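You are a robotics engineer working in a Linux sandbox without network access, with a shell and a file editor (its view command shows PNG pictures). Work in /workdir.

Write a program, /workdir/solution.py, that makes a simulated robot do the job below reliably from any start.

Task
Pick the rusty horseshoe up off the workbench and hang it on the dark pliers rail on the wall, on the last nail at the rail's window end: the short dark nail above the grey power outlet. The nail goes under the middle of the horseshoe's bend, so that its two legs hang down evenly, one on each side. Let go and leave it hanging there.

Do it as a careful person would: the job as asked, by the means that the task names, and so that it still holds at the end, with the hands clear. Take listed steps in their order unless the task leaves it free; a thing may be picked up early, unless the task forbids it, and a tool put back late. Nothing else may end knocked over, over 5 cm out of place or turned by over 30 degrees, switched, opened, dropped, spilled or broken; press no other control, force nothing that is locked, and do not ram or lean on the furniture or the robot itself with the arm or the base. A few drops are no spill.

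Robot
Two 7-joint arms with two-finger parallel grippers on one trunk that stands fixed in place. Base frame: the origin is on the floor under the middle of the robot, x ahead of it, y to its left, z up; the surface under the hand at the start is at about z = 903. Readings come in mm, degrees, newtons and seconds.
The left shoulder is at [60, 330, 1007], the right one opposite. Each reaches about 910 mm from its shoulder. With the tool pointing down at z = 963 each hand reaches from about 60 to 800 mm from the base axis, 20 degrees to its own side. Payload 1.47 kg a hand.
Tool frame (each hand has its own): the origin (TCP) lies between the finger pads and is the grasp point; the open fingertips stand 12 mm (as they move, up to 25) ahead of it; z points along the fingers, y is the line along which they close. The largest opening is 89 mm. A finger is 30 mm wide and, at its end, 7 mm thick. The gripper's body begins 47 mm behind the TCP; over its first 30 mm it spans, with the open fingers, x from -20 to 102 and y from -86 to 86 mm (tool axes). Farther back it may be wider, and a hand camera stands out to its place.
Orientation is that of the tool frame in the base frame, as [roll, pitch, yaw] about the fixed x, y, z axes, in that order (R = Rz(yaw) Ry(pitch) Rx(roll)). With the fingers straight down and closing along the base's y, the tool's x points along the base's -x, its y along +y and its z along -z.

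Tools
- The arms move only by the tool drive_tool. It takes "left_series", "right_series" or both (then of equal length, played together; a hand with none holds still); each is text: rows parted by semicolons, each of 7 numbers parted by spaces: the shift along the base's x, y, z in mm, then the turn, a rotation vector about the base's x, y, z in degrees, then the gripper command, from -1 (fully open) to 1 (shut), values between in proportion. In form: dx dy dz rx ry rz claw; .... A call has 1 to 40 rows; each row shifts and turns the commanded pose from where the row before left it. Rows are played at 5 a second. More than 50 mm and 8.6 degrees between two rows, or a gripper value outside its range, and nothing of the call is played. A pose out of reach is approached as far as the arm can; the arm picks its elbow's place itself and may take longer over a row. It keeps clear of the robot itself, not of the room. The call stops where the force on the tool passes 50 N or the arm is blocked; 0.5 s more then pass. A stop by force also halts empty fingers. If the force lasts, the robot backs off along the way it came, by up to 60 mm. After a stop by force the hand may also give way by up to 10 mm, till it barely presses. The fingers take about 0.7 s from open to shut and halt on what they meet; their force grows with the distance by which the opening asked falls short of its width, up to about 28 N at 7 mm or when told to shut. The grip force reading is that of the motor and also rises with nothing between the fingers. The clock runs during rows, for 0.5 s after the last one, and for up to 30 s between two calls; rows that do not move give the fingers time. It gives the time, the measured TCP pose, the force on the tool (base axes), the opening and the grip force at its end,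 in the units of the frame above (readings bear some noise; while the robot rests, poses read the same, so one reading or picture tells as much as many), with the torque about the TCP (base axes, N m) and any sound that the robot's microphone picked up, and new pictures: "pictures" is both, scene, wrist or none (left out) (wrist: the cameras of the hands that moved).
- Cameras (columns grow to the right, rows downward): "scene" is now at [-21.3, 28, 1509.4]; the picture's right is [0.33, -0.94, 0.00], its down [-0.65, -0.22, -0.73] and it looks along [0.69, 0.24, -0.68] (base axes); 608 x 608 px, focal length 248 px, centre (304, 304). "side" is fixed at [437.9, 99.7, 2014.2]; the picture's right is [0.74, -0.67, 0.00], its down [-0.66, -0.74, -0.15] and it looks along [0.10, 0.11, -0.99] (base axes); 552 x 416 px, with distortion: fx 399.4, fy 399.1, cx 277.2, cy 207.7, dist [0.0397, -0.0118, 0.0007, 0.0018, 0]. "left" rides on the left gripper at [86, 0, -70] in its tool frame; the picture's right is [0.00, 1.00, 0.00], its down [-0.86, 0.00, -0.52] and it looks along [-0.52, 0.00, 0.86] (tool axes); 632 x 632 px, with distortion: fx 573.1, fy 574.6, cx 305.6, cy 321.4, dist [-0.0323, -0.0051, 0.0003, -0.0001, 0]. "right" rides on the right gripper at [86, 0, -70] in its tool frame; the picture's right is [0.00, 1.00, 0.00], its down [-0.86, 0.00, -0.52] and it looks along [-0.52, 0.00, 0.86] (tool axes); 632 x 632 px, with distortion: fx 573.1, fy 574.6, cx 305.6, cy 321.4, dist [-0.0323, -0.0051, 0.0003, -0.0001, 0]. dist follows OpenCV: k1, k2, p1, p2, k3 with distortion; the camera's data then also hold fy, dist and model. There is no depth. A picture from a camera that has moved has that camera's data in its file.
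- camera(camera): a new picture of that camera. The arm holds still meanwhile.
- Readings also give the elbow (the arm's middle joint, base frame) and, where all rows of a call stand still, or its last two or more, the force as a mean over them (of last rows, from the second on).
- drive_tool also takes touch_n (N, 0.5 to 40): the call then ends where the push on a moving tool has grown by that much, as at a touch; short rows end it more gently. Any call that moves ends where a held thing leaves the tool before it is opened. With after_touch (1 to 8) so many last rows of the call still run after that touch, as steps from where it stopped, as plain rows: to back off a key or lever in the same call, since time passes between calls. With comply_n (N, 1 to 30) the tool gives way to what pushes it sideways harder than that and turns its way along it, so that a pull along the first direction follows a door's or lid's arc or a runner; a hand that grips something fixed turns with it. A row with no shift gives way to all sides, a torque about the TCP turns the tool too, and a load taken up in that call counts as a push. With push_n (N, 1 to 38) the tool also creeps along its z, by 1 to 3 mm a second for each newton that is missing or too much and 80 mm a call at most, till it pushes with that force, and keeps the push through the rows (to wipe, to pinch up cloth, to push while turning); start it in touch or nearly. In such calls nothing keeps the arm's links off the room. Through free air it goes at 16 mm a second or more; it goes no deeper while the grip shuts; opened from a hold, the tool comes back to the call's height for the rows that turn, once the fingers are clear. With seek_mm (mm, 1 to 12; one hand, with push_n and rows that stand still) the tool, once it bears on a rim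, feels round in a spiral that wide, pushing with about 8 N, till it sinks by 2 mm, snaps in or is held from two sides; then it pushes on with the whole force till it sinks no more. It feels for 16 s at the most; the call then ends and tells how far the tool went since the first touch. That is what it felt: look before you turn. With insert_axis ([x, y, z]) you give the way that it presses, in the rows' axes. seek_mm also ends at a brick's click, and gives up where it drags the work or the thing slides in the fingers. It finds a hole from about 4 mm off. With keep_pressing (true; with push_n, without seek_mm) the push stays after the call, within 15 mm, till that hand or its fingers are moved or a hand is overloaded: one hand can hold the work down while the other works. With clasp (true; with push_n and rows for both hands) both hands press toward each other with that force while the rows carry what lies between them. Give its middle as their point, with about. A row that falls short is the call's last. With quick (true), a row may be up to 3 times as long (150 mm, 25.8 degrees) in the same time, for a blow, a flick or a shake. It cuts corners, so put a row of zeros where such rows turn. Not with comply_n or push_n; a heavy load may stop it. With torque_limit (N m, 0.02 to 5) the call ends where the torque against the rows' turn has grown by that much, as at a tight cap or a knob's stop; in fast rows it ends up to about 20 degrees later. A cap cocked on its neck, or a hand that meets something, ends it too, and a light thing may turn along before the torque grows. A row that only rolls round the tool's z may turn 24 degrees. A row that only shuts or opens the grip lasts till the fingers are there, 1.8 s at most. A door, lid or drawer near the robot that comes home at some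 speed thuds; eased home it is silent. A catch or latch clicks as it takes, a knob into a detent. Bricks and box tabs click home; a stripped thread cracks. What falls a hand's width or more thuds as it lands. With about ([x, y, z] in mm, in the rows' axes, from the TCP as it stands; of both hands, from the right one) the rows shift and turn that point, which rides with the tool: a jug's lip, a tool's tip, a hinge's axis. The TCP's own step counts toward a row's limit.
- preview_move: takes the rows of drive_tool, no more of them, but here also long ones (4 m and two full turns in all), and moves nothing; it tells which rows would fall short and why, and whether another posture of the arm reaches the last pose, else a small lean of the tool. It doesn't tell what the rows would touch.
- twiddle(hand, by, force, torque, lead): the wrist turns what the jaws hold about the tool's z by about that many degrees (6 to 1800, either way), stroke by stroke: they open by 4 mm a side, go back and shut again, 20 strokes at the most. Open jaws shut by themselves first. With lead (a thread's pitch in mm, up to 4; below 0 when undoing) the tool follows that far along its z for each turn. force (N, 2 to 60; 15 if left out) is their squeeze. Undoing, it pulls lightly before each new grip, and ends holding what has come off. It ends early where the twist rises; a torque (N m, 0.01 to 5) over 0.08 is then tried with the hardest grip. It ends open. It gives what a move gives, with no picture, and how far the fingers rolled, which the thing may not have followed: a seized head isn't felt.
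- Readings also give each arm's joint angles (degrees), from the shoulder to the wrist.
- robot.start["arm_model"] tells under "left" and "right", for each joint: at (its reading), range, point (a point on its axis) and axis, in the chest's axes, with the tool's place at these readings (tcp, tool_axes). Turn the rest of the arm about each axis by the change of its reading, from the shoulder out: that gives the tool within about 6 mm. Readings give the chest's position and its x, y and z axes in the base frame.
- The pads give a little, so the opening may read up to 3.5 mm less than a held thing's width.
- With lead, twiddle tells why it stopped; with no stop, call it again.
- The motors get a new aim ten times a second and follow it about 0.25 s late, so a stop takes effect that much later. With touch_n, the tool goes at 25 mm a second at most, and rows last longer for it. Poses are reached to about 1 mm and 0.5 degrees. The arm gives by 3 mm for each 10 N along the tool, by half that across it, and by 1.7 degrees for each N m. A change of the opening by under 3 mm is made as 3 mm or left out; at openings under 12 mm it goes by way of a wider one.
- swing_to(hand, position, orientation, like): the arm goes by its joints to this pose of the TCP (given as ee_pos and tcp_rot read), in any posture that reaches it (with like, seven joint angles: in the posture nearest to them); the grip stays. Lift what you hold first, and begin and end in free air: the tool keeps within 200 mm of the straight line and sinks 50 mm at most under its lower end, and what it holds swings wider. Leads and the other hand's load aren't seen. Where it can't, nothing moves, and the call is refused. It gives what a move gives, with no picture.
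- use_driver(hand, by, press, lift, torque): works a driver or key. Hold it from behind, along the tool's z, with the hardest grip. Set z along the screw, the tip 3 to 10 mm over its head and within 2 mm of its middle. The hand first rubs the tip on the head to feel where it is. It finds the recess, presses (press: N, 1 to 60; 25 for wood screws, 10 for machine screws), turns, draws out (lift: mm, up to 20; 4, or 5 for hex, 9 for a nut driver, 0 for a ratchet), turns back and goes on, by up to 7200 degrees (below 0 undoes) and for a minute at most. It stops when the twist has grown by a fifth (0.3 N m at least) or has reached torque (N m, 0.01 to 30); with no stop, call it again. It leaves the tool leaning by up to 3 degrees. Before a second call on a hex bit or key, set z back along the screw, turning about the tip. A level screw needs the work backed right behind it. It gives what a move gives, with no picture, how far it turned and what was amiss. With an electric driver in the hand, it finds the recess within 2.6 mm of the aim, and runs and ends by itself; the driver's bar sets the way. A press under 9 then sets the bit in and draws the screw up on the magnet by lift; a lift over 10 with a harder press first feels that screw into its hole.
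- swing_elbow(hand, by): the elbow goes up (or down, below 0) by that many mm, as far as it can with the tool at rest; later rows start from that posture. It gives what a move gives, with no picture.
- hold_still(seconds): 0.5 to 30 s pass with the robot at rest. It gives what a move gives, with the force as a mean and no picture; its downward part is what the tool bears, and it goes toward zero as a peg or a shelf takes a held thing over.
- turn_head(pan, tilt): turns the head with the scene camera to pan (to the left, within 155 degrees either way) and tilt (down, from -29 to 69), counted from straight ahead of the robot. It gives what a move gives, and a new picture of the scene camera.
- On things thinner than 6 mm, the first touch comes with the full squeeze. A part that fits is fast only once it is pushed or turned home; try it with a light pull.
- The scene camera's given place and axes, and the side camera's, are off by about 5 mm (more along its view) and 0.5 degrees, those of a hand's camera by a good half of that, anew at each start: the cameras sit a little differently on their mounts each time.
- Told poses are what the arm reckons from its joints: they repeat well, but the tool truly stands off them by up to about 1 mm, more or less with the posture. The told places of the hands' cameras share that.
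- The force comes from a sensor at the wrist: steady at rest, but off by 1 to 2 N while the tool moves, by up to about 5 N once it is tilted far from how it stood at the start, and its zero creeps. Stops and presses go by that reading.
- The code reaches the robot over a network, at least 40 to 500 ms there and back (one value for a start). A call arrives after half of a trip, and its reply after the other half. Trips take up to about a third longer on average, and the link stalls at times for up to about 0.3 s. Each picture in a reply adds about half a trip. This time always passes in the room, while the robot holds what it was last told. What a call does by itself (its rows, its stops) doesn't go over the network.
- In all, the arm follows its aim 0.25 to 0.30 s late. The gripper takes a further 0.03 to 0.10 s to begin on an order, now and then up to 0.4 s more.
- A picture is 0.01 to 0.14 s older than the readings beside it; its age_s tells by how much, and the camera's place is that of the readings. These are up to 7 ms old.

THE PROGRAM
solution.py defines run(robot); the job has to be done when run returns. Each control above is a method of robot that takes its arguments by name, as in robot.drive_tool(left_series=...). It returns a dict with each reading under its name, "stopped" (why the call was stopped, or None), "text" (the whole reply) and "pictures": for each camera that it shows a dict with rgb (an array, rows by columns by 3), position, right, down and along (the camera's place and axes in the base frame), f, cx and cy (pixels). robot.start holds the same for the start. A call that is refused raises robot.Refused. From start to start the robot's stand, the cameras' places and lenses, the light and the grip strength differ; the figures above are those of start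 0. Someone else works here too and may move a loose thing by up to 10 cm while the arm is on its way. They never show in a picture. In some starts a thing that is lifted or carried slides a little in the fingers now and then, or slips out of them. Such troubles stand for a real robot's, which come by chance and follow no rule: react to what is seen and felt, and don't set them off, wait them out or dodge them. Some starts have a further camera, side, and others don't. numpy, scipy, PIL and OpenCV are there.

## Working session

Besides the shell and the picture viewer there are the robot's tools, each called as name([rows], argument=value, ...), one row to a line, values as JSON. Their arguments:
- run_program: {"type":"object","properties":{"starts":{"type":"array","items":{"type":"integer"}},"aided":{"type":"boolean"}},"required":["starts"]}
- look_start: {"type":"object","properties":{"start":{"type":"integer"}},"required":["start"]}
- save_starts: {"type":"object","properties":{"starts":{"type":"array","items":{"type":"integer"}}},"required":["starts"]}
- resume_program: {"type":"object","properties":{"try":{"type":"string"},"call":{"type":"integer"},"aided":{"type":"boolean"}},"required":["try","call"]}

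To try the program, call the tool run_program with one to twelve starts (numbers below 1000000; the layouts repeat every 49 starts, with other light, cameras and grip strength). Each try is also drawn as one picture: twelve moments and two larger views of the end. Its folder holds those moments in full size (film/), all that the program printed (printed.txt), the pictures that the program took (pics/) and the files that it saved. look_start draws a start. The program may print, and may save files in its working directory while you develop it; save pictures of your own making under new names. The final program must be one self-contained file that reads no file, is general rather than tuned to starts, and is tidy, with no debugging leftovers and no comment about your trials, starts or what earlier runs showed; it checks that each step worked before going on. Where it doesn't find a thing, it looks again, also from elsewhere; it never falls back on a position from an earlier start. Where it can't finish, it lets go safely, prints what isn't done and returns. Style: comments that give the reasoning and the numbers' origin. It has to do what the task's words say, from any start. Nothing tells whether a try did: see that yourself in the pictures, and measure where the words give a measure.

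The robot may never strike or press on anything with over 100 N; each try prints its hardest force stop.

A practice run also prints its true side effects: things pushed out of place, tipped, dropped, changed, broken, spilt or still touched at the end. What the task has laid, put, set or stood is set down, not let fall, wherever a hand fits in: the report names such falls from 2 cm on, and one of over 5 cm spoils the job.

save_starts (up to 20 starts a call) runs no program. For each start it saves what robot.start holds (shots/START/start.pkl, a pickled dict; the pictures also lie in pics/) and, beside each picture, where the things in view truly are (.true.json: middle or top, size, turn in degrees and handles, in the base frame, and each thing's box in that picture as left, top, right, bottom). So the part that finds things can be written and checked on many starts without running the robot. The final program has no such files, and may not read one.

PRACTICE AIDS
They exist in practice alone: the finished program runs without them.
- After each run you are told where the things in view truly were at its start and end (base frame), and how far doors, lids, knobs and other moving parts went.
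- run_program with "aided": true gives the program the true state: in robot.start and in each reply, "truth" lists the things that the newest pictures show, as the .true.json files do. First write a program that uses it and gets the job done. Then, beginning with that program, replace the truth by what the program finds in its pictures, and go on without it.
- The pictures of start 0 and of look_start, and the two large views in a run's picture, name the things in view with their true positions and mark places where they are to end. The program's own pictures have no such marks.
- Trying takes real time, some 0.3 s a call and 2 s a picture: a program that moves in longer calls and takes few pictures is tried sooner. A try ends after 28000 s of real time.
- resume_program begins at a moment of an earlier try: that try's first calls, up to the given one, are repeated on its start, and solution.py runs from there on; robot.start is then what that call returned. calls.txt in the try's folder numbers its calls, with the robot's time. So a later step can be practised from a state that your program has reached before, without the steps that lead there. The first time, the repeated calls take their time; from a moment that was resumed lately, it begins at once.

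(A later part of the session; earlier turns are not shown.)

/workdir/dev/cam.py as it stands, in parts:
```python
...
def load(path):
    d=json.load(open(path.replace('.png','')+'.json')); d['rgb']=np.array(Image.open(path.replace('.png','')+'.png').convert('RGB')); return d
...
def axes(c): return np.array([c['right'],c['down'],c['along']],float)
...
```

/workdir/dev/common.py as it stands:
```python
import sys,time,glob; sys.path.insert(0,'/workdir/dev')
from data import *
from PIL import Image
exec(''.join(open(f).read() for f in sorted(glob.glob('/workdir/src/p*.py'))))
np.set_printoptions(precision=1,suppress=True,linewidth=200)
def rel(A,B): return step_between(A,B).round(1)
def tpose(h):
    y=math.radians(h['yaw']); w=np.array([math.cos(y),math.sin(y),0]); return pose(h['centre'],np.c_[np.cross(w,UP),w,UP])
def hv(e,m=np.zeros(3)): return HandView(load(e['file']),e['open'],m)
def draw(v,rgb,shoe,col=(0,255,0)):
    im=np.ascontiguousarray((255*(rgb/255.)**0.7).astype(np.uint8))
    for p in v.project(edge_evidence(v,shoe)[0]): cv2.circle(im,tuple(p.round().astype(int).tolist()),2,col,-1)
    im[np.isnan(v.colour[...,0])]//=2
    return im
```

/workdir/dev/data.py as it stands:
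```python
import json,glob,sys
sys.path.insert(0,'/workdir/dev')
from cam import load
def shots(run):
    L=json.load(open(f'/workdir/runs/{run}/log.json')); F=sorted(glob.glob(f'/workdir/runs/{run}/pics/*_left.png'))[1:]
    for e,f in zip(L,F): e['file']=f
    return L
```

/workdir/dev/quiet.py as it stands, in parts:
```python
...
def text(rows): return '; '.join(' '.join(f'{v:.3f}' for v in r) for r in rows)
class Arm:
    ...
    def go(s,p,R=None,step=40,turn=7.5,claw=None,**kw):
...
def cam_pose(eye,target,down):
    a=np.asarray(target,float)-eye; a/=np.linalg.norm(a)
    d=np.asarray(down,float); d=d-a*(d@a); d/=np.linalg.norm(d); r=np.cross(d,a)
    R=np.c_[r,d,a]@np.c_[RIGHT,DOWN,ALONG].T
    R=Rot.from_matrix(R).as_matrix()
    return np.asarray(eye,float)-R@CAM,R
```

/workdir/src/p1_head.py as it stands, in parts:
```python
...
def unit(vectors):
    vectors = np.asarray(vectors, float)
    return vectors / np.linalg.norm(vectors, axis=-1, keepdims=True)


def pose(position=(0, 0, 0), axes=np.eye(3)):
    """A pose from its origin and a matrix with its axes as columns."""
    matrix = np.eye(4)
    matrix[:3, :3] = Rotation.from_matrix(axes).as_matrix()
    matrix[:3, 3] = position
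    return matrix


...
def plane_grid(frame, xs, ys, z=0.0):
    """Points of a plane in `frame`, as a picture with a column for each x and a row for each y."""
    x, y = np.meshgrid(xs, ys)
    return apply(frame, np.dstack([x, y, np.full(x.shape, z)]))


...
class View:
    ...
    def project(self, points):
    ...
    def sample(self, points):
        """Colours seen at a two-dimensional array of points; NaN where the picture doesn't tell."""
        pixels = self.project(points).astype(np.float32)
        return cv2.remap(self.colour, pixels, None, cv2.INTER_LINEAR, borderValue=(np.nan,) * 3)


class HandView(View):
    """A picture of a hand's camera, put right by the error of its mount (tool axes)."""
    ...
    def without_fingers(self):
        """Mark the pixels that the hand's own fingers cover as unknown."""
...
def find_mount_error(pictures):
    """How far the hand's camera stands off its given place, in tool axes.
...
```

View /workdir/dev/z.png

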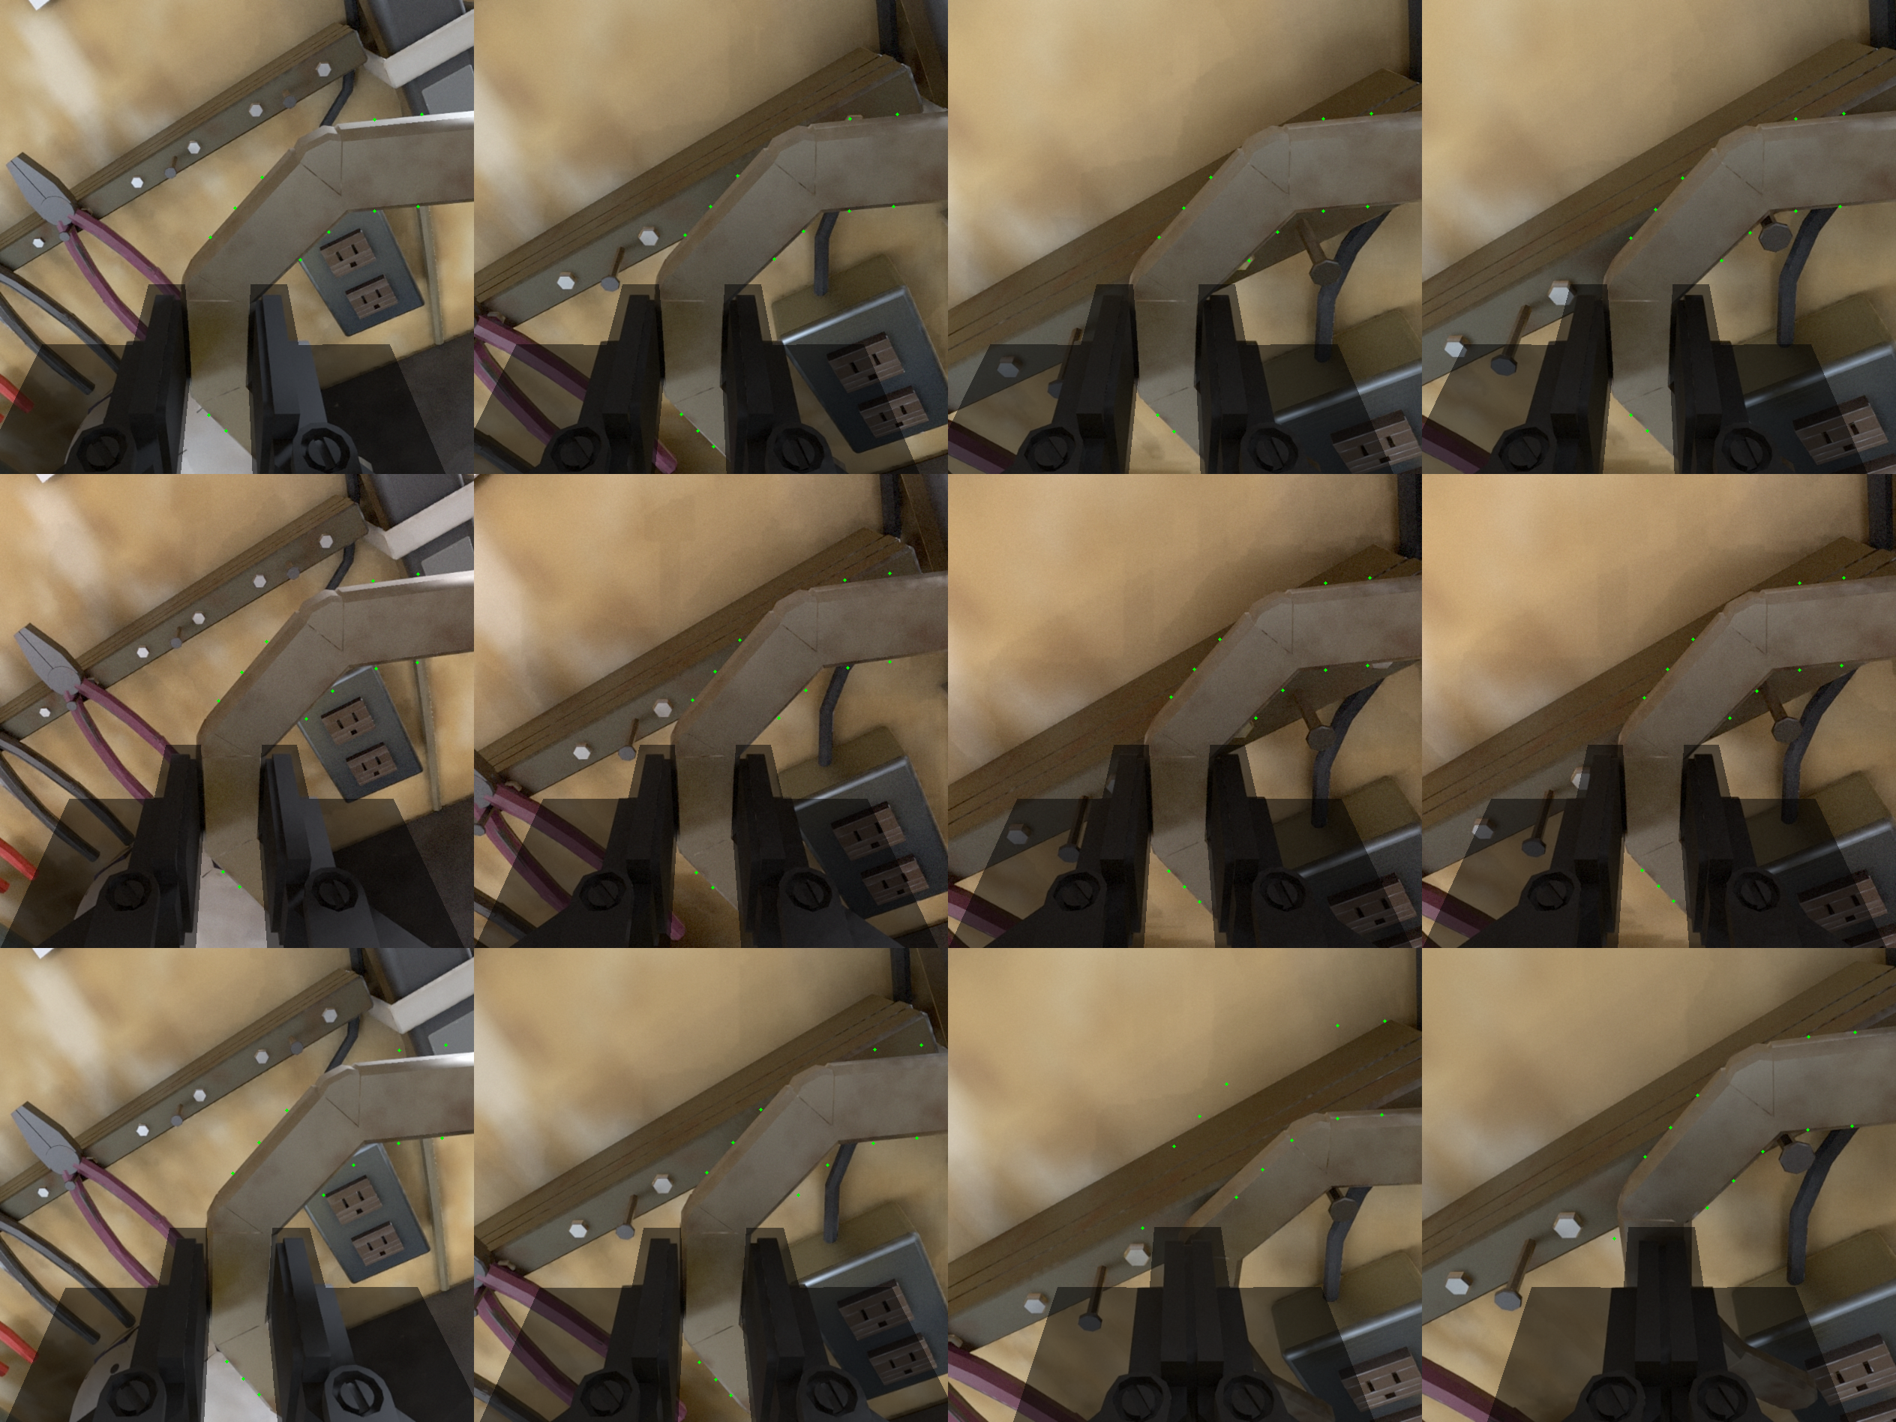

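```bash
cd /workdir && python3 - <<'E'
exec(open('/workdir/dev/common.py').read())
for s in (1,2,3,5,7,10):
    A=shots(f'006_start{s}')
    for e in A[11:]:
        h=e['h']
        if not h: continue
        R=np.array(e['R']); 
        print(s,e['tag'],e['t'],e['open'],e['grip'],(np.array(h['centre'])-e['p'])@R,{k:v for k,v in h.items() if k in('tilt','yaw','size')},'F',e['F'],'T',e['T'],(e['stop'] or '')[-40:])
print(h)
E
ls runs runs/006_start2; cat runs/006_start2/calls.txt | tail -30
```

```text
1 shut 41.3 20.0 28.0 [ 2.5 52.8 22. ] {'size': [131.0, 132.0, 8.0], 'yaw': -92.0, 'tilt': 0} F [1.5, -1.5, 0.9] T [0.05, 0.02, -0.06] 
1 lift 43.9 20.0 27.9 [ 2.2 52.5 21.8] {'size': [131.0, 132.0, 8.0], 'yaw': -92.0, 'tilt': 0} F [-0.6, 0.2, -2.8] T [-0.08, -0.19, -0.01] 
1 carry 46.9 20.0 28.0 [ 2.6 53.3 22.3] {'size': [131.0, 132.0, 8.0], 'yaw': -92.0, 'tilt': 0} F [-0.3, -0.3, -2.7] T [-0.04, -0.18, 0.01] 
1 upright 53.2 20.0 28.1 [ 1.8 53.6 22.5] {'size': [131.0, 132.0, 8.0], 'yaw': -81.0, 'tilt': 90} F [-1.7, 1.2, -2.7] T [0.15, 0.11, -0.22] 
1 front 55.8 20.0 28.1 [ 1.9 51.8 21.9] {'size': [131.0, 132.0, 8.0], 'yaw': -102.0, 'tilt': 90} F [-1.8, 1.4, -2.2] T [0.14, 0.18, -0.27] 
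1 over nail 59.7 20.0 28.4 [ 2.4 52.9 22.5] {'size': [131.0, 132.0, 8.0], 'yaw': -98.0, 'tilt': 90} F [-1.4, 1.2, -2.2] T [0.14, 0.17, -0.22] 
1 seated 63.9 20.0 27.2 [ 2.4 53.  22.5] {'size': [131.0, 132.0, 8.0], 'yaw': -99.0, 'tilt': 90} F [-1.7, 1.2, -1.3] T [0.1, 0.16, -0.21] row's line, as far along as the tool got
1 open 66.1 31.6 0.1 [ 1.7 53.5 21.6] {'size': [131.0, 132.0, 8.0], 'yaw': -93.0, 'tilt': 90} F [-2.0, 1.0, 0.8] T [0.01, 0.11, -0.19] 
1 end 71.0 88.7 0.1 [-35.9  31.6 151.5] {'size': [131.0, 132.0, 8.0], 'yaw': -93.0, 'tilt': 90} F [-1.6, 1.0, 0.6] T [0.0, 0.09, -0.21] 
2 shut 40.9 19.9 28.1 [ 1.8 52.6 21.8] {'size': [131.0, 132.0, 8.0], 'yaw': -92.0, 'tilt': 0} F [1.5, -1.1, 1.2] T [-0.07, -0.01, 0.04] 
2 lift 43.5 19.9 28.3 [ 2.  52.8 22.5] {'size': [131.0, 132.0, 8.0], 'yaw': -92.0, 'tilt': 0} F [0.5, -0.1, -2.3] T [-0.07, -0.07, -0.01] 
2 carry 46.6 19.9 27.9 [ 1.4 52.9 25.9] {'size': [131.0, 132.0, 8.0], 'yaw': -92.0, 'tilt': 3} F [-0.4, 0.1, -2.8] T [-0.08, -0.19, 0.0] 
2 upright 52.8 0.0 22.7 [-221.2  191.9  169.1] {'size': [131.0, 132.0, 8.0], 'yaw': -121.0, 'tilt': 0} F [-0.3, -1.3, -1.3] T [-0.03, -0.17, 0.22] e commanded pose is now the measured one
3 shut 36.7 20.4 27.1 [ 2.3 53.7 22. ] {'size': [131.0, 132.0, 8.0], 'yaw': -91.0, 'tilt': 0} F [1.1, -0.8, 0.3] T [-0.03, -0.01, 0.07] 
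3 lift 38.9 20.4 27.6 [ 2.5 53.1 22.1] {'size': [131.0, 132.0, 8.0], 'yaw': -91.0, 'tilt': 0} F [-0.1, -0.4, -2.9] T [0.01, -0.15, 0.0] 
3 carry 41.6 20.4 27.9 [ 2.1 53.2 22.5] {'size': [131.0, 132.0, 8.0], 'yaw': -91.0, 'tilt': 0} F [-0.3, -0.6, -2.9] T [0.02, -0.19, 0.01] 
3 upright 48.0 20.1 28.1 [ 4.  51.2 27.1] {'size': [131.0, 132.0, 8.0], 'yaw': -45.0, 'tilt': 89} F [1.2, -1.0, -2.9] T [0.16, 0.1, 0.15] 
3 front 50.5 20.1 27.8 [ 4.7 51.8 27.4] {'size': [131.0, 132.0, 8.0], 'yaw': -56.0, 'tilt': 89} F [1.1, -1.0, -3.1] T [0.15, 0.06, 0.15] 
3 over nail 54.1 20.1 28.3 [ 4.1 52.9 24.9] {'size': [131.0, 132.0, 8.0], 'yaw': -30.0, 'tilt': 88} F [-0.2, -1.4, -2.9] T [0.13, 0.07, 0.05] 
3 seated 58.6 20.1 27.9 [ 4.6 52.7 23.6] {'size': [131.0, 132.0, 8.0], 'yaw': -31.0, 'tilt': 88} F [0.0, 0.4, -1.8] T [0.08, -0.02, 0.09] row's line, as far along as the tool got
3 open 60.5 31.6 0.1 [ 2.6 51.7 25.1] {'size': [131.0, 132.0, 8.0], 'yaw': -173.0, 'tilt': 91} F [1.2, -1.3, 0.1] T [0.01, 0.02, 0.2] 
3 end 64.9 88.4 0.1 [-34.1  29.5 155.9] {'size': [131.0, 132.0, 8.0], 'yaw': -173.0, 'tilt': 91} F [1.3, -1.3, 0.0] T [0.01, 0.0, 0.21] 
5 shut 37.4 19.9 23.2 [ 1.8 53.  21.6] {'size': [131.0, 132.0, 8.0], 'yaw': -92.0, 'tilt': 0} F [1.1, -1.2, -0.1] T [0.03, 0.05, 0.03] 
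5 lift 39.6 19.9 22.6 [ 1.2 52.6 26.9] {'size': [131.0, 132.0, 8.0], 'yaw': -92.0, 'tilt': 4} F [0.2, -0.1, -2.9] T [-0.05, -0.11, 0.0] 
5 carry 42.3 19.9 23.5 [ 1.2 53.1 27.8] {'size': [131.0, 132.0, 8.0], 'yaw': -92.0, 'tilt': 4} F [-0.1, 0.0, -3.1] T [-0.06, -0.15, 0.0] 
5 upright 48.0 19.9 23.0 [ 2.3 53.  28.2] {'size': [131.0, 132.0, 8.0], 'yaw': -105.0, 'tilt': 91} F [-0.3, 1.9, -4.5] T [0.13, -0.14, -0.33] 
5 front 50.3 19.9 23.0 [ 2.4 53.3 27.4] {'size': [131.0, 132.0, 8.0], 'yaw': -142.0, 'tilt': 92} F [-0.1, 2.2, -4.2] T [0.14, -0.12, -0.35] 
5 over nail 53.9 19.9 23.6 [ 3.2 53.2 23.8] {'size': [131.0, 132.0, 8.0], 'yaw': -66.0, 'tilt': 89} F [-2.7, 2.2, -4.3] T [0.12, -0.12, -0.6] 
5 seated 55.8 19.9 22.8 [ 2.4 52.7 23.4] {'size': [131.0, 132.0, 8.0], 'yaw': -63.0, 'tilt': 89} F [-1.4, 2.1, -4.0] T [0.13, -0.1, -0.46] row's line, as far along as the tool got
5 open 57.6 31.6 0.1 [-5.7 55.3 24. ] {'size': [131.0, 132.0, 8.0], 'yaw': -90.0, 'tilt': 90} F [-0.2, 2.1, -1.4] T [-0.01, -0.2, -0.33] 
5 end 62.0 88.5 0.1 [-42.3  31.2 154.2] {'size': [131.0, 132.0, 8.0], 'yaw': -90.0, 'tilt': 90} F [-0.1, 2.4, -1.4] T [0.0, -0.2, -0.37] 
7 shut 39.6 20.0 27.6 [ 2.1 52.9 21.5] {'size': [131.0, 132.0, 8.0], 'yaw': -92.0, 'tilt': 0} F [-0.4, -0.9, 0.8] T [-0.02, -0.04, 0.08] 
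7 lift 42.3 20.0 28.5 [ 3.1 52.9 21.5] {'size': [131.0, 132.0, 8.0], 'yaw': -91.0, 'tilt': 0} F [0.5, 0.1, -2.8] T [-0.08, -0.09, 0.0] 
7 carry 45.2 20.0 27.9 [ 2.  52.2 21. ] {'size': [131.0, 132.0, 8.0], 'yaw': -92.0, 'tilt': 0} F [-0.1, 0.3, -3.0] T [-0.11, -0.16, 0.0] 
7 upright 51.5 20.0 28.2 [-1.5 54.5 30.2] {'size': [131.0, 132.0, 8.0], 'yaw': -43.0, 'tilt': 86} F [0.0, 0.6, -1.6] T [0.09, 0.19, -0.14] 
7 front 54.0 20.0 27.9 [-1.8 52.6 30.5] {'size': [131.0, 132.0, 8.0], 'yaw': -39.0, 'tilt': 87} F [-0.4, 0.1, -2.3] T [0.1, 0.1, -0.12] 
7 over nail 57.7 0.0 23.0 [-13.   59.   31.2] {'size': [131.0, 132.0, 8.0], 'yaw': -91.0, 'tilt': 90} F [0.4, 0.4, 0.3] T [-0.04, -0.02, -0.13] e commanded pose is now the measured one
7 seated 63.8 0.0 22.9 [ 9.2 51.2 24.2] {'size': [131.0, 132.0, 8.0], 'yaw': 157.0, 'tilt': 92} F [-0.3, 0.0, 1.3] T [-0.04, 0.09, -0.08] 
7 open 66.1 32.1 0.0 [ 8.7 50.4 24.2] {'size': [131.0, 132.0, 8.0], 'yaw': -158.0, 'tilt': 92} F [-0.3, -0.1, 1.0] T [-0.04, 0.06, -0.07] 
7 end 70.8 88.8 0.1 [-29.6  26.7 154.6] {'size': [131.0, 132.0, 8.0], 'yaw': -158.0, 'tilt': 92} F [0.0, 0.4, 1.2] T [-0.04, 0.09, -0.16] 
10 shut 41.1 20.5 27.9 [ 2.2 53.1 22.3] {'size': [131.0, 132.0, 8.0], 'yaw': -91.0, 'tilt': 0} F [0.6, -2.2, 0.5] T [0.1, -0.02, 0.05] 
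10 lift 43.7 20.5 27.6 [ 1.9 52.5 22.7] {'size': [131.0, 132.0, 8.0], 'yaw': -92.0, 'tilt': 0} F [-0.3, -0.2, -2.9] T [-0.04, -0.18, -0.01] 
10 carry 46.8 20.5 27.9 [ 1.3 52.5 22.8] {'size': [131.0, 132.0, 8.0], 'yaw': -92.0, 'tilt': 1} F [-0.3, -0.4, -3.5] T [-0.03, -0.17, 0.0] 
10 upright 53.0 20.5 28.2 [ 0.4 54.  22.8] {'size': [131.0, 132.0, 8.0], 'yaw': -78.0, 'tilt': 90} F [0.0, -0.5, -2.9] T [0.13, 0.04, 0.08] 
10 front 55.9 20.5 28.3 [ 1.6 53.4 22.6] {'size': [131.0, 132.0, 8.0], 'yaw': -101.0, 'tilt': 90} F [-0.4, -1.0, -2.7] T [0.13, 0.07, 0.14] 
10 over nail 60.0 20.5 28.1 [ 1.8 53.5 22.6] {'size': [131.0, 132.0, 8.0], 'yaw': -100.0, 'tilt': 90} F [0.0, -0.5, -3.0] T [0.12, 0.04, 0.09] 
10 seated 64.3 20.5 27.8 [ 2.3 53.1 22.6] {'size': [131.0, 132.0, 8.0], 'yaw': -89.0, 'tilt': 90} F [0.1, 0.5, -1.8] T [0.07, 0.04, 0.04] row's line, as far along as the tool got
10 open 66.6 31.9 0.1 [ 0.4 52.7 22.3] {'size': [131.0, 132.0, 8.0], 'yaw': -27.0, 'tilt': 90} F [-0.2, -0.4, 0.1] T [-0.01, -0.01, 0.07] 
10 end 71.8 88.5 0.1 [-37.   28.3 151.7] {'size': [131.0, 132.0, 8.0], 'yaw': -27.0, 'tilt': 90} F [-0.1, -0.1, 0.4] T [-0.01, 0.02, 0.04] 
{'name': 'horseshoe', 'centre': [881.0, 150.0, 1171.0], 'size': [131.0, 132.0, 8.0], 'yaw': -27.0, 'tilt': 90, 'foot_top_z': [1105.0, 1237.0]}
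runs:
003_start4
004_start0
005_start0
006_start1
006_start10
006_start11
006_start12
006_start2
006_start3
006_start4
006_start5
006_start6
006_start7
006_start8
006_start9
007_start8
008_start11
009_start8
010_start4
011_start11
011_start12
011_start2
011_start3
011_start5
011_start7
011_start8

runs/006_start2:
calls.txt
film
film.png
log.json
pics
printed.txt
solution.py
5 11.1 s drive_tool
6 11.5 s camera
7 13.1 s drive_tool
8 13.5 s camera
9 15.7 s drive_tool
10 16.0 s camera
11 17.5 s drive_tool
12 17.8 s camera
13 19.3 s drive_tool
14 19.6 s camera
15 21.4 s drive_tool
16 21.8 s camera
17 26.8 s drive_tool
18 29.4 s drive_tool
19 29.7 s camera
20 31.6 s drive_tool
21 32.0 s camera
22 33.6 s drive_tool
23 34.0 s camera
24 37.2 s drive_tool
25 38.4 s drive_tool
26 38.8 s camera
27 40.9 s drive_tool
28 41.3 s camera
29 43.5 s drive_tool
30 43.9 s camera
31 46.6 s drive_tool
32 46.9 s camera
33 52.8 s drive_tool
34 53.1 s camera
```

```bash
cd /workdir && cat dev/quiet.py > /dev/null; cat dev/base.py > solution.py; cat >> solution.py <<'E'
def run(robot):
    a=Arm(robot)
    print({k:v for k,v in robot.start['arm_model']['left'].items()})
    def pv(rows):
        r=robot.preview_move(left_series=text(rows)); print('PREVIEW',rows,{k:v for k,v in r.items() if k not in('truth',)})
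    pv([[100,0,-100,0,0,0,-1]])
    pv([[100,0,-100,0,0,0,-1],[700,0,0,0,0,0,-1]])
    pv([[100,0,-100,0,0,-90,-1]])
    pv([[100,0,-100,0,0,270,-1]])
    pv([[100,0,-100,0,0,90,-1]])
    R=np.diag([-1.,1,-1]); R1=Rot.from_euler('z',120,degrees=True).as_matrix()@R
    r=robot.swing_to(hand='left',position=[450,220,1180],orientation=list(Rot.from_matrix(R1).as_euler('xyz',degrees=True)),like=[0,0,0,110,0,30,-60]); print(r['text']); a.r=r
    r=a.go([950,220,1180]); print(r['text'])
    r=robot.drive_tool(left_series=text([[-40,0,0,0,0,0,-1]]*2)); print(r['text']); a.r=r
    a.go([450,220,1180]); a.go([450,220,1180])
    for x,y in ((420,200),(640,230),(780,230)):
        p,R=cam_pose(np.array([x,y,1270.]) if x<700 else np.array([x-130,y,1270.]),[x,y,903],[-1,0,0]); a.go(p,R); robot.camera(camera='left')
        a.go(p+R@[0,40,0],R); robot.camera(camera='left')
    a.go([400,330,1000],R1)
    r=a.go([400,330,920],step=5,touch_n=4); print(r['text'])
    r=robot.hold_still(seconds=0.5); print(r['text'])
    a.go([400,330,1100],R1)
E
```

```text
(no output)
```

run_program(starts=[0], aided=true)

```text
start 0: the program ran to its end; ended at 36 s after 26 calls; force stops 0; side effects: none; picture: runs/012_start0/film.png
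truly, at the start (base frame, mm): horseshoe middle [365.0, 199.0, 907.0], turned -90.0 degrees; pincers nail top [884.0, 250.0, 1215.0], turned -90.0 degrees; jar lid middle [558.0, -91.0, 999.0], turned -90.0 degrees; rivet box middle [344.0, 33.0, 922.0], turned -94.0 degrees; flashlight button middle [534.0, 106.0, 953.0], slid to -0.0 (shut 0.0, open 3.0); jar middle [558.0, -91.0, 953.0], turned -90.0 degrees; jar lid middle [638.0, -16.0, 974.0], turned -90.0 degrees; flashlight middle [526.0, 72.0, 927.0], turned -104.0 degrees; rubber glove middle [382.0, 400.0, 915.0]; jar middle [638.0, -16.0, 940.0], turned -90.0 degrees
truly, at the end (base frame, mm): horseshoe middle [365.0, 199.0, 907.0], turned -90.0 degrees; pincers nail top [884.0, 250.0, 1215.0], turned -90.0 degrees; rubber glove middle [382.0, 400.0, 915.0]; rubber glove middle [602.0, 429.0, 916.0]; flashlight button middle [534.0, 106.0, 953.0], slid to -0.0 (shut 0.0, open 3.0); flashlight middle [526.0, 72.0, 927.0], turned -104.0 degrees; jar lid middle [558.0, -91.0, 999.0], turned -90.0 degrees; rivet box middle [344.0, 33.0, 922.0], turned -94.0 degrees; wooden dowel middle [688.0, 446.0, 909.0], turned -94.0 degrees; jar middle [558.0, -91.0, 953.0], turned -90.0 degrees; jar lid middle [638.0, -16.0, 974.0], turned -90.0 degrees; jar middle [638.0, -16.0, 940.0], turned -90.0 degrees
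truly, parts that move: flashlight button slides from 0 (shut) to 3 (open) mm: -0 at the start, -0 to -0 on the way, -0 at the end; purple pliers jaw turns from 0 (shut) to 28 (open) degrees: 0 at the start, 0 to 0 on the way, 0 at the end; third grey pliers jaw turns from 0 (shut) to 28 (open) degrees: 0 at the start, 0 to 0 on the way, 0 at the end
.4, -6.2, 20.3, 114.8, -24.6, 23.4, 33.4] F [1.6, 0.5, 0.2] [-0.1, 0.21, -0.06] open 88.8 t 24.9
go [ 400  330 1000] -> [ 399.7  328.8 1000.8] rot err 0.37 [7.8, -26.9, -6.6, 136.7, -2.9, 70.0, -57.4] F [-0.1, -0.1, -0.1] [0.03, -0.01, -0.02] open 88.8 t 28.3
stopped stopped in row 17 (left hand): the force on the tool changed by as much as was asked; the commanded pose now lies on the row's line, as far along as the tool got
go [400 330 920] -> [400.6 330.7 932.1] rot err 0.37 [7.6, -22.9, -7.4, 145.1, -3.1, 58.0, -57.7] F [0.1, -0.3, 2.6] [-0.04, 0.16, 0.0] open 88.8 t 32.3
time_s: 32.3
left_ee_pos: [400.6, 330.7, 932.1]
left_tcp_rot: [179.6, -0.1, -60.1]
left_wrist_force: [0.1, -0.3, 2.6]
left_wrist_torque: [-0.04, 0.16, 0.0]
left_opening: 88.8
left_gripper_force: 0.3
left_joint angles: [7.6, -22.9, -7.4, 145.1, -3.1, 58.0, -57.7]
left_elbow: [-3.9, 345.9, 1297.2]
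right_ee_pos: [391.3, -19.9, 1284.5]
right_tcp_rot: [-180.0, 0.0, -180.0]
right_wrist_force: [0.0, -0.2, 0.2]
right_wrist_torque: [0.02, 0.0, 0.0]
right_opening: 88.8
right_gripper_force: 0.2
right_joint angles: [42.6, 20.3, 1.1, 32.7, -0.5, 127.0, -136.7]
right_elbow: [170.0, -227.0, 1264.1]
left joints allow a turn about the tool's z of: [170.0, -290.0]
chest position: [-0.1, -0.0, 1006.9]
chest axes: [[1.0, 0.0, 0.0001], [0.0, 1.0, 0.0001], [-0.0001, -0.0001, 1.0]]
head pan, tilt: [19.1, 43.1]
stopped in row 17 (left hand): the force on the tool changed by as much as was asked; the commanded pose now lies on the row's line, as far along as the tool got
time_s: 33.6
left_ee_pos: [400.7, 330.7, 932.1]
left_tcp_rot: [179.6, -0.1, -60.2]
left_wrist_force: [0.0, -0.4, 2.6]
left_mean force: [-0.08, -0.28, 2.7]
left_wrist_torque: [-0.04, 0.14, 0.0]
left_opening: 88.8
left_gripper_force: 0.2
left_joint angles: [7.6, -22.9, -7.4, 145.1, -3.1, 57.9, -57.7]
left_elbow: [-3.9, 345.9, 1297.2]
right_ee_pos: [391.3, -19.9, 1284.5]
right_tcp_rot: [-180.0, 0.0, -180.0]
right_wrist_force: [0.0, 0.1, 0.2]
right_mean force: [-0.03, 0.01, 0.09]
right_wrist_torque: [-0.02, 0.0, 0.0]
right_opening: 88.8
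right_gripper_force: 0.0
right_joint angles: [42.6, 20.3, 1.1, 32.7, -0.5, 127.0, -136.7]
right_elbow: [170.0, -227.0, 1264.1]
chest position: [-0.0, -0.0, 1006.9]
chest axes: [[1.0, 0.0, 0.0], [0.0, 1.0, 0.0], [0.0, 0.0, 1.0]]
head pan, tilt: [19.1, 43.1]
go [ 400  330 1100] -> [ 399.4  329.9 1099.9] rot err 0.35 [8.1, -26.7, -5.9, 120.4, -2.9, 86.1, -57.1] F [0.3, 0.2, 0.0] [-0.03, 0.04, -0.02] open 88.8 t 35.5
```

```bash
cd /workdir && grep -v '^right_\|^chest\|^head' runs/012_start0/printed.txt | cut -c1-900 | head -60
```

```text
{'at': [62.07, -31.08, -20.64, 80.05, -13.43, 128.56, -144.39], 'range': [[-175.0, 175.0], [-116.0, 118.0], [-175.0, 175.0], [-3.0, 181.0], [-175.0, 175.0], [-95.0, 178.0], [-175.0, 175.0]], 'point': [[60.0, 330.0, 0.0], [60.0, 330.0, 0.0], [-10.8, 463.7, 250.9], [25.2, 435.1, 276.3], [214.9, 321.1, 548.9], [214.9, 321.1, 548.9], [276.7, 276.6, 451.9]], 'axis': [[0.0, 0.0, -1.0], [0.8835, 0.4683, 0.0], [0.2418, -0.4562, -0.8564], [0.6854, 0.705, -0.182], [-0.6347, 0.456, -0.6239], [0.5838, 0.8119, -0.0005], [-0.0002, 0.0008, 1.0]], 'slides': [False, False, False, False, False, False, False], 'tcp': [276.7, 276.5, 302.1], 'tool_axes': [[-1.0, 0.0018, -0.0002], [0.0018, 1.0, -0.0008], [0.0002, -0.0008, -1.0]]}
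PREVIEW [[100, 0, -100, 0, 0, 0, -1]] {'stopped': None, 'text': 'every row is in reach', 'every row is in reach': '', 'pictures': {}}
PREVIEW [[100, 0, -100, 0, 0, 0, -1], [700, 0, 0, 0, 0, 0, -1]] {'stopped': None, 'text': 'left hand would fall short: row 2 (row 2: joint 7 at its end (1 is at the shoulder); short by 474.0 mm and 0.0 degrees; no clear posture reaches the last pose from here)', 'left hand would fall short': 'row 2 (row 2: joint 7 at its end (1 is at the shoulder); short by 474.0 mm and 0.0 degrees; no clear posture reaches the last pose from here)', 'pictures': {}}
PREVIEW [[100, 0, -100, 0, 0, -90, -1]] {'stopped': None, 'text': "left hand would fall short: row 1 (row 1: the arm would meet the robot's body; short by 9.0 mm and 5.0 degrees; another posture of the arm reaches the last pose)", 'left hand would fall short': "row 1 (row 1: the arm would meet the robot's body; short by 9.0 mm and 5.0 degrees; another posture of the arm reaches the last pose)", 'pictures': {}}
PREVIEW [[100, 0, -100, 0, 0, 270, -1]] {'stopped': None, 'text': 'every row is in reach', 'every row is in reach': '', 'pictures': {}}
PREVIEW [[100, 0, -100, 0, 0, 90, -1]] {'stopped': None, 'text': 'every row is in reach', 'every row is in reach': '', 'pictures': {}}
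time_s: 4.2
left_ee_pos: [450.1, 219.8, 1180.4]
left_tcp_rot: [179.7, -0.1, -60.0]
left_wrist_force: [0.0, -0.2, 0.0]
left_wrist_torque: [0.02, 0.0, -0.02]
left_opening: 88.8
left_gripper_force: 0.0
left_joint angles: [19.7, -10.0, -3.5, 92.3, -0.3, 97.8, -43.8]
left_elbow: [61.9, 332.9, 1305.0]
go [ 950  220 1180] -> [ 620.8  220.6 1179.9] rot err 0.42 [12.5, 38.6, -5.1, 24.8, 3.5, 116.6, -50.0] F [0.1, -0.3, -0.3] [0.03, 0.02, -0.02] open 88.8 t 6.2
time_s: 6.2
left_ee_pos: [620.8, 220.6, 1179.9]
left_tcp_rot: [-179.9, 0.0, -60.1]
left_wrist_force: [0.1, -0.3, -0.3]
left_wrist_torque: [0.03, 0.02, -0.02]
left_opening: 88.8
left_gripper_force: 0.2
left_joint angles: [12.5, 38.6, -5.1, 24.8, 3.5, 116.6, -50.0]
left_elbow: [279.1, 286.0, 1204.2]
left hand out of reach, approached as far as the arm can: row 5 (row 5: the arm is stretched; short by 22.0 mm and 0.0 degrees)
left joints allow a turn about the tool's z of: [130.0, -230.0]
time_s: 8.4
left_ee_pos: [541.0, 219.4, 1179.2]
left_tcp_rot: [-179.9, 0.0, -60.1]
left_wrist_force: [-0.1, 0.2, 0.1]
left_wrist_torque: [-0.04, -0.02, -0.01]
left_opening: 88.8
left_gripper_force: 0.1
left_joint angles: [15.8, 8.3, -3.3, 71.7, 0.4, 100.0, -47.4]
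left_elbow: [150.9, 306.9, 1289.0]
left joints allow a turn about the tool's z of: [130.0, -220.0]
go [ 450  220 1180] -> [ 449.9  220.7 1179.7] rot err 0.14 [17.3, -10.4, -1.3, 92.9, -0.3, 97.4, -44.1] F [-0.4, -0.1, 0.2] [0.02, -0.06, -0.01] open 88.8 t 9.9
go [ 450  220 1180] -> [ 449.3  220.4 1180.5] rot err 0.14 [17.3, -10.4, -1.3, 92.7, -0.3, 97.6, -44.1] F [0.0, 0.0, 0.0] [0.01, 0.0, 0.0] open 88.8 t 11.7
go [ 382.6  200.  1165.6] -> [ 382.7  200.  1165.1] rot err 0.16 [5.5, -48.3, 15.1, 133.4, 2.0, 63.9, 18.2] F [0.9, 0.0, 0.3] [-0.02, 0.16, -0.02] open 88.8 t 14.4
go [ 382.6  160.  1165.6] -> [ 383.   158.8 1165.7] rot err 0.1 [5.2, -45.2, 20.6, 130.3, 2.7, 63.7, 23.1] F [0.9, 0.2, 0.2] [-0.07, 0.14, -0.03] open 88.8 t 16.1
go [ 602.6  230.  1165.6] -> [ 602.1  230.5 1166.7] rot err 0.31 [-3.7, -8.3, 15.1, 104.9, -5.1, 52.7, 14.1] F [0.8, 0.2, 0.1] [-0.05, 0.13, -0.02] open 88.8 t 19.2
go [ 602.6  190.  1165.6] -> [ 603.1  191.2 1164.5] rot err 0.12 [-2.1, -6.1, 18.2, 102.8, -8.1, 53.3, 19.7] F [0.9, 0.2, 0.0] [-0.07, 0.12, -0.04] open 88.8 t 21.6
go [ 649.7  230.  1159.1] -> [ 649.7  228.8 1159.6] rot err 0.07 [-6.1, -8.0, 15.9, 117.3, -17.2, 21.1, 23.9] F [1.3, -0.7, 0.3] [-0.01, 0.19, 0.01] open 88.8 t 23.4
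go [ 649.7  190.  1159.1] -> [ 649.9  191.8 1158.3] rot err 0.29 [-6.4, -6.2, 20.3, 114.8, -24.6, 23.4, 33.4] F [1.6, 0.5, 0.2] [-0.1, 0.21, -0.06] open 88.8 t 24.9
go [ 400  330 1000] -> [ 399.7  328.8 1000.8] rot err 0.37 [7.8, -26.9, -6.6, 136.7, -2.9, 70.0, -57.4] F [-0.1, -0.1, -0.1] [0.03, -0.01, -0.02] open 88.8 t 28.3
stopped stopped in row 17 (left hand): the force on the tool changed by as much as was asked; the commanded pose now lies on the row's line, as far along as the tool got
go [400 330 920] -> [400.6 330.7 932.1] rot err 0.37 [7.6, -22.9, -7.4, 145.1, -3.1, 58.0, -57.7] F [0.1, -0.3, 2.6] [-0.04, 0.16, 0.0] open 88.8 t 32.3
time_s: 32.3
left_ee_pos: [400.6, 330.7, 932.1]
left_tcp_rot: [179.6, -0.1, -60.1]
left_wrist_force: [0.1, -0.3, 2.6]
left_wrist_torque: [-0.04, 0.16, 0.0]
left_opening: 88.8
left_gripper_force: 0.3
left_joint angles: [7.6, -22.9, -7.4, 145.1, -3.1, 58.0, -57.7]
left_elbow: [-3.9, 345.9, 1297.2]
left joints allow a turn about the tool's z of: [170.0, -290.0]
stopped in row 17 (left hand): the force on the tool changed by as much as was asked; the commanded pose now lies on the row's line, as far along as the tool got
time_s: 33.6
```

```bash
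cd /workdir && ls runs/012_start0/pics/*.png && cat > src/p4_room.py <<'E'


# ---------------------------------------------------------------------------------------------
# Seeing what else is on the bench

def surface_points(first, second):
    """Points on whatever two views show. The second is taken a little to the right of the first."""
    right = unit(second.eye - first.eye)
    down = unit(np.cross(first.axes[2], right))
    frame = pose(axes=np.c_[right, down, np.cross(right, down)])
    # Both are resampled as a camera of half their resolution would see them, square to the baseline.
    focal, margin = first.focal[0] / 2, 80
    xs, ys = np.arange(-170 - margin, 170) / focal, np.arange(-170, 170) / focal
    rays = plane_grid(frame, xs, ys, 1.0)
    colours = [view.sample(view.eye + 300 * rays) for view in (first, second)]
    pictures = [(60 * (np.nan_to_num(colour) - 2.0)).clip(0, 255).astype(np.uint8) for colour in colours]
    matcher = cv2.StereoSGBM_create(0, margin, 5, P1=400, P2=2400, disp12MaxDiff=1, uniquenessRatio=15,
                                    speckleWindowSize=150, speckleRange=1, mode=cv2.STEREO_SGBM_MODE_HH)
    disparity = matcher.compute(*pictures) / 16
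    rows, columns = np.nonzero(disparity > 1)
    # Where either picture ends or meets the fingers, the match is between borders, not things.
    blank = [cv2.dilate(np.isnan(colour[..., 0]).astype(np.uint8), np.ones((13, 13))) for colour in colours]
    true = ~(blank[0][rows, columns] | blank[1][rows, columns - disparity[rows, columns].astype(int)]).astype(bool)
    rows, columns = rows[true], columns[true]
    depth = focal * np.linalg.norm(second.eye - first.eye) / disparity[rows, columns]
    return first.eye + rays[rows, columns] * depth[:, None]
E
cat > dev/tst.py <<'E'
exec(open('/workdir/dev/common.py').read())
F=sorted(glob.glob('runs/012_start0/pics/*_left.png'))[1:]
P=[load(f) for f in F]; m=find_mount_error(P); print(m)
V=[HandView(p,88.8,m).without_fingers() for p in P]
ims=[]
for k in range(0,6,2):
    t=time.time(); C=surface_points(V[k],V[k+1]); print(time.time()-t,len(C),np.percentile(C[:,2],[1,10,50,90,99]))
    im=np.zeros((632,632,3),np.uint8); col=cv2.applyColorMap(((C[:,2]-893)*3).clip(0,255).astype(np.uint8),cv2.COLORMAP_TURBO)[:,0,::-1]
    for p,c in zip(V[k].project(C).astype(int),col): cv2.circle(im,tuple(p.tolist()),1,c.tolist(),-1)
    ims.append(np.vstack([(255*(P[k]['rgb']/255)**0.7).astype(np.uint8),im]))
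Image.fromarray(np.hstack(ims)).save('dev/z.png')
E
python3 dev/tst.py
```

```text
runs/012_start0/pics/000_left.png
runs/012_start0/pics/000_right.png
runs/012_start0/pics/000_scene.png
runs/012_start0/pics/000_side.png
runs/012_start0/pics/014_left.png
runs/012_start0/pics/016_left.png
runs/012_start0/pics/019_left.png
runs/012_start0/pics/021_left.png
runs/012_start0/pics/023_left.png
runs/012_start0/pics/026_left.png
[ 1.4 -2.1  0.1]
0.06852865219116211 69647 [886.7 898.7 908.2 935.5 954.7]
0.07929253578186035 67383 [880.8 894.1 902.6 913.2 950.9]
0.0664665699005127 43459 [ 874.1  897.6  911.1  997.  1140.3]
```

View /workdir/dev/z.png

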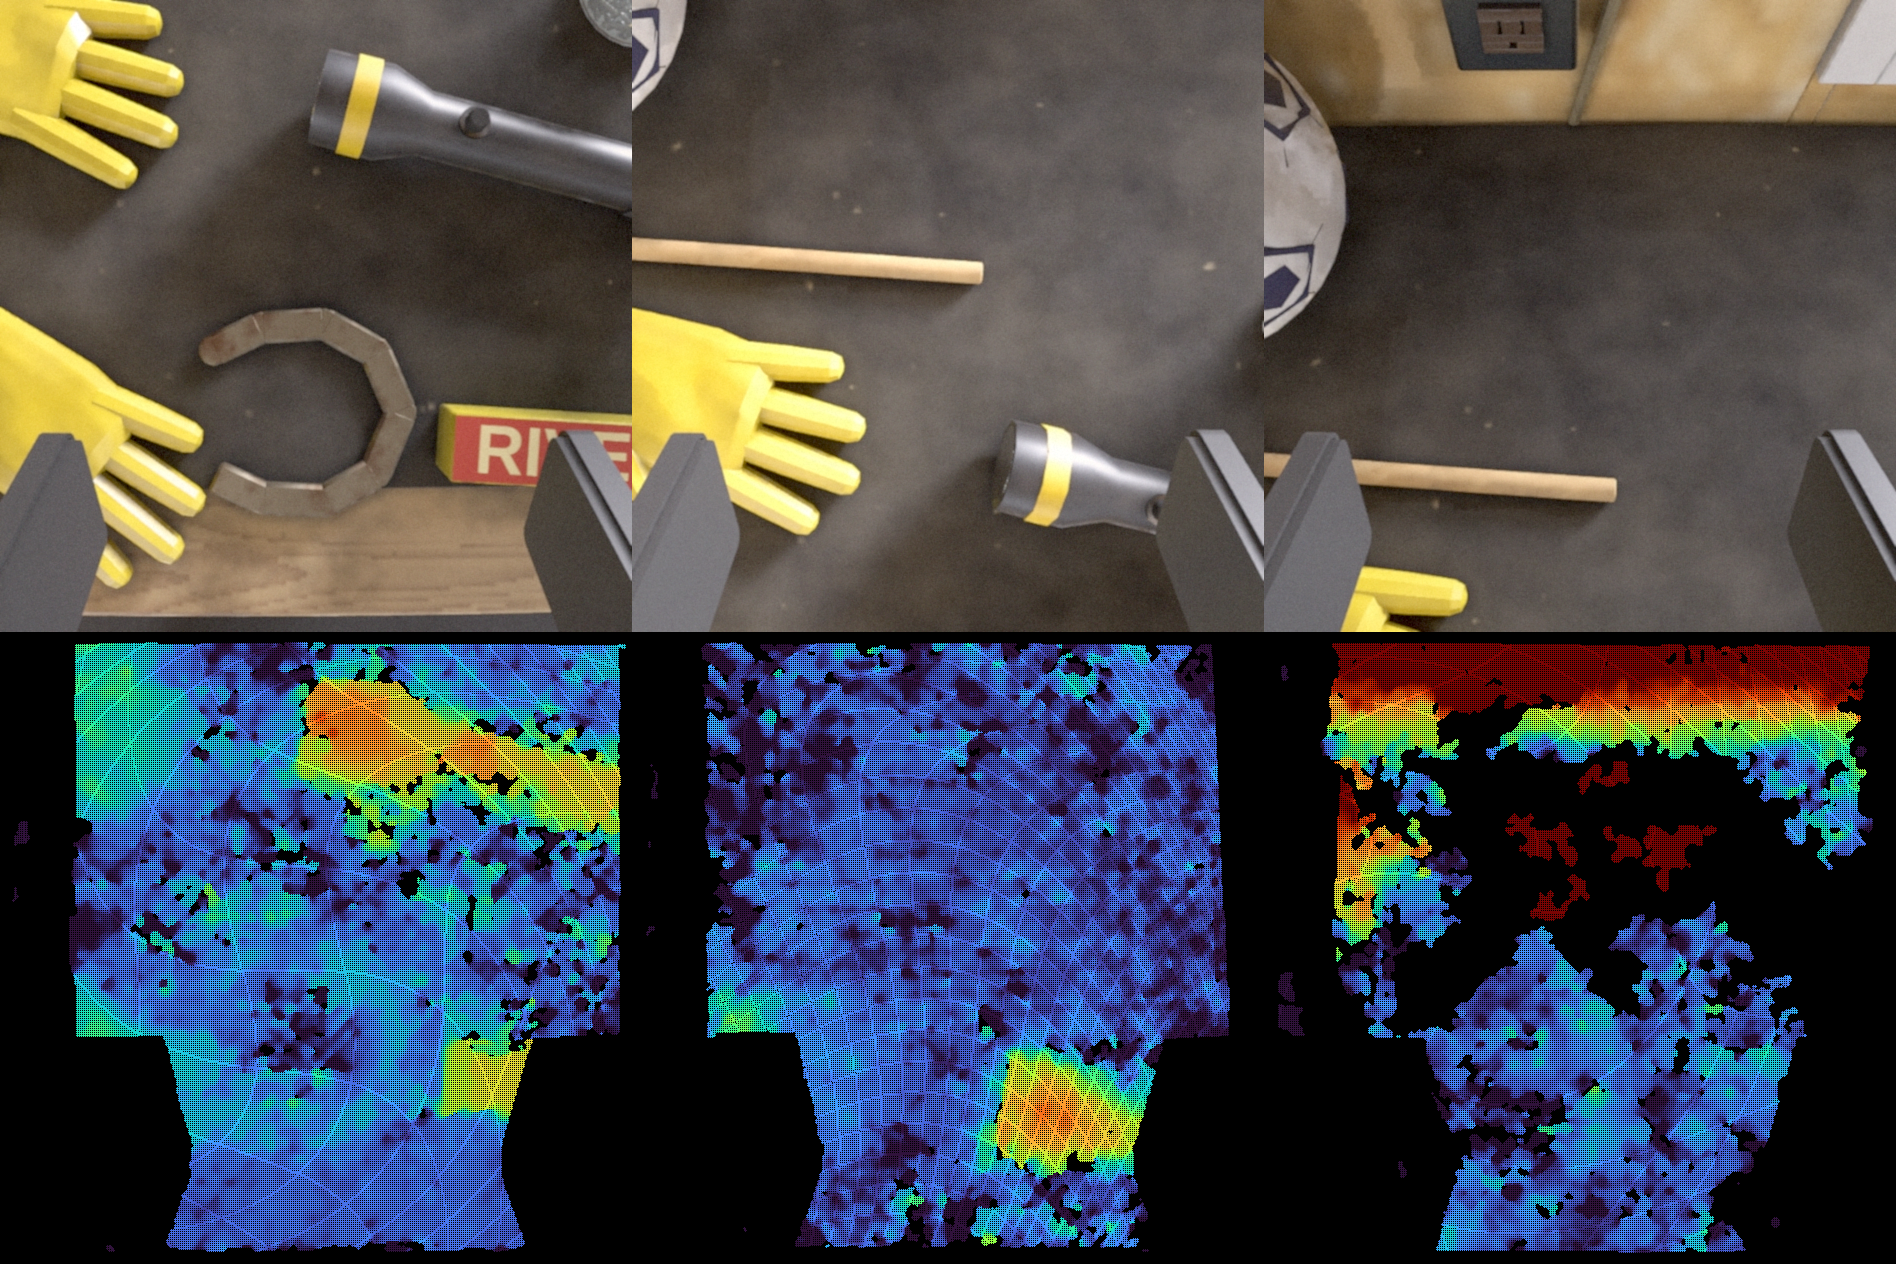

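```bash
cd /workdir && cat > src/p4_room.py <<'E'


# ---------------------------------------------------------------------------------------------
# Seeing what else is on the bench

def edge_points(first, second):
    """Points on the edges of whatever two views show. The camera is only shifted between them."""
    right = unit(second.eye - first.eye)
    down = unit(np.cross(first.axes[2], right))
    # Both are resampled at half their resolution, so that their rows run along the shift.
    focal, disparities = first.focal[0] / 2, 96
    rays = plane_grid(pose(axes=np.c_[right, down, np.cross(right, down)]),
                      np.arange(-200 - disparities, 200) / focal, np.arange(-200, 200) / focal, 1.0)
    colours = [view.sample(view.eye + rays) for view in (first, second)]
    matcher = cv2.StereoSGBM_create(0, disparities, 5, P1=400, P2=2400, disp12MaxDiff=1, uniquenessRatio=15,
                                    speckleWindowSize=150, speckleRange=1, mode=cv2.STEREO_SGBM_MODE_HH)
    disparity = matcher.compute(*[(60 * np.nan_to_num(colour - 2)).astype(np.uint8) for colour in colours]) / 16

    edges = []  # plain surfaces match anywhere, and so do the borders of the pictures
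    for colour in colours:
        slope = np.linalg.norm(ndimage.gaussian_filter(colour, (1, 1, 0), order=(0, 1, 0)), axis=2)
        edges.append(np.nan_to_num(slope) > 5 * np.nanmedian(slope))
    rows, columns = np.nonzero(edges[0] & (disparity > 1))
    disparity = disparity[rows, columns]
    depth = focal * np.linalg.norm(second.eye - first.eye) / disparity
    in_both = edges[1][rows, columns - disparity.round().astype(int)]
    return (first.eye + rays[rows, columns] * depth[:, None])[in_both]
E
sed -i 's/surface_points/edge_points/' dev/tst.py; python3 dev/tst.py
```

```text
[ 1.4 -2.1  0.1]
0.11135005950927734 6060 [903.7 907.6 917.1 946.  955.8]
0.12280702590942383 3150 [893.2 902.1 909.9 949.1 957.7]
0.10837078094482422 2802 [ 901.9  910.7  976.8 1026.3 1036.6]
```

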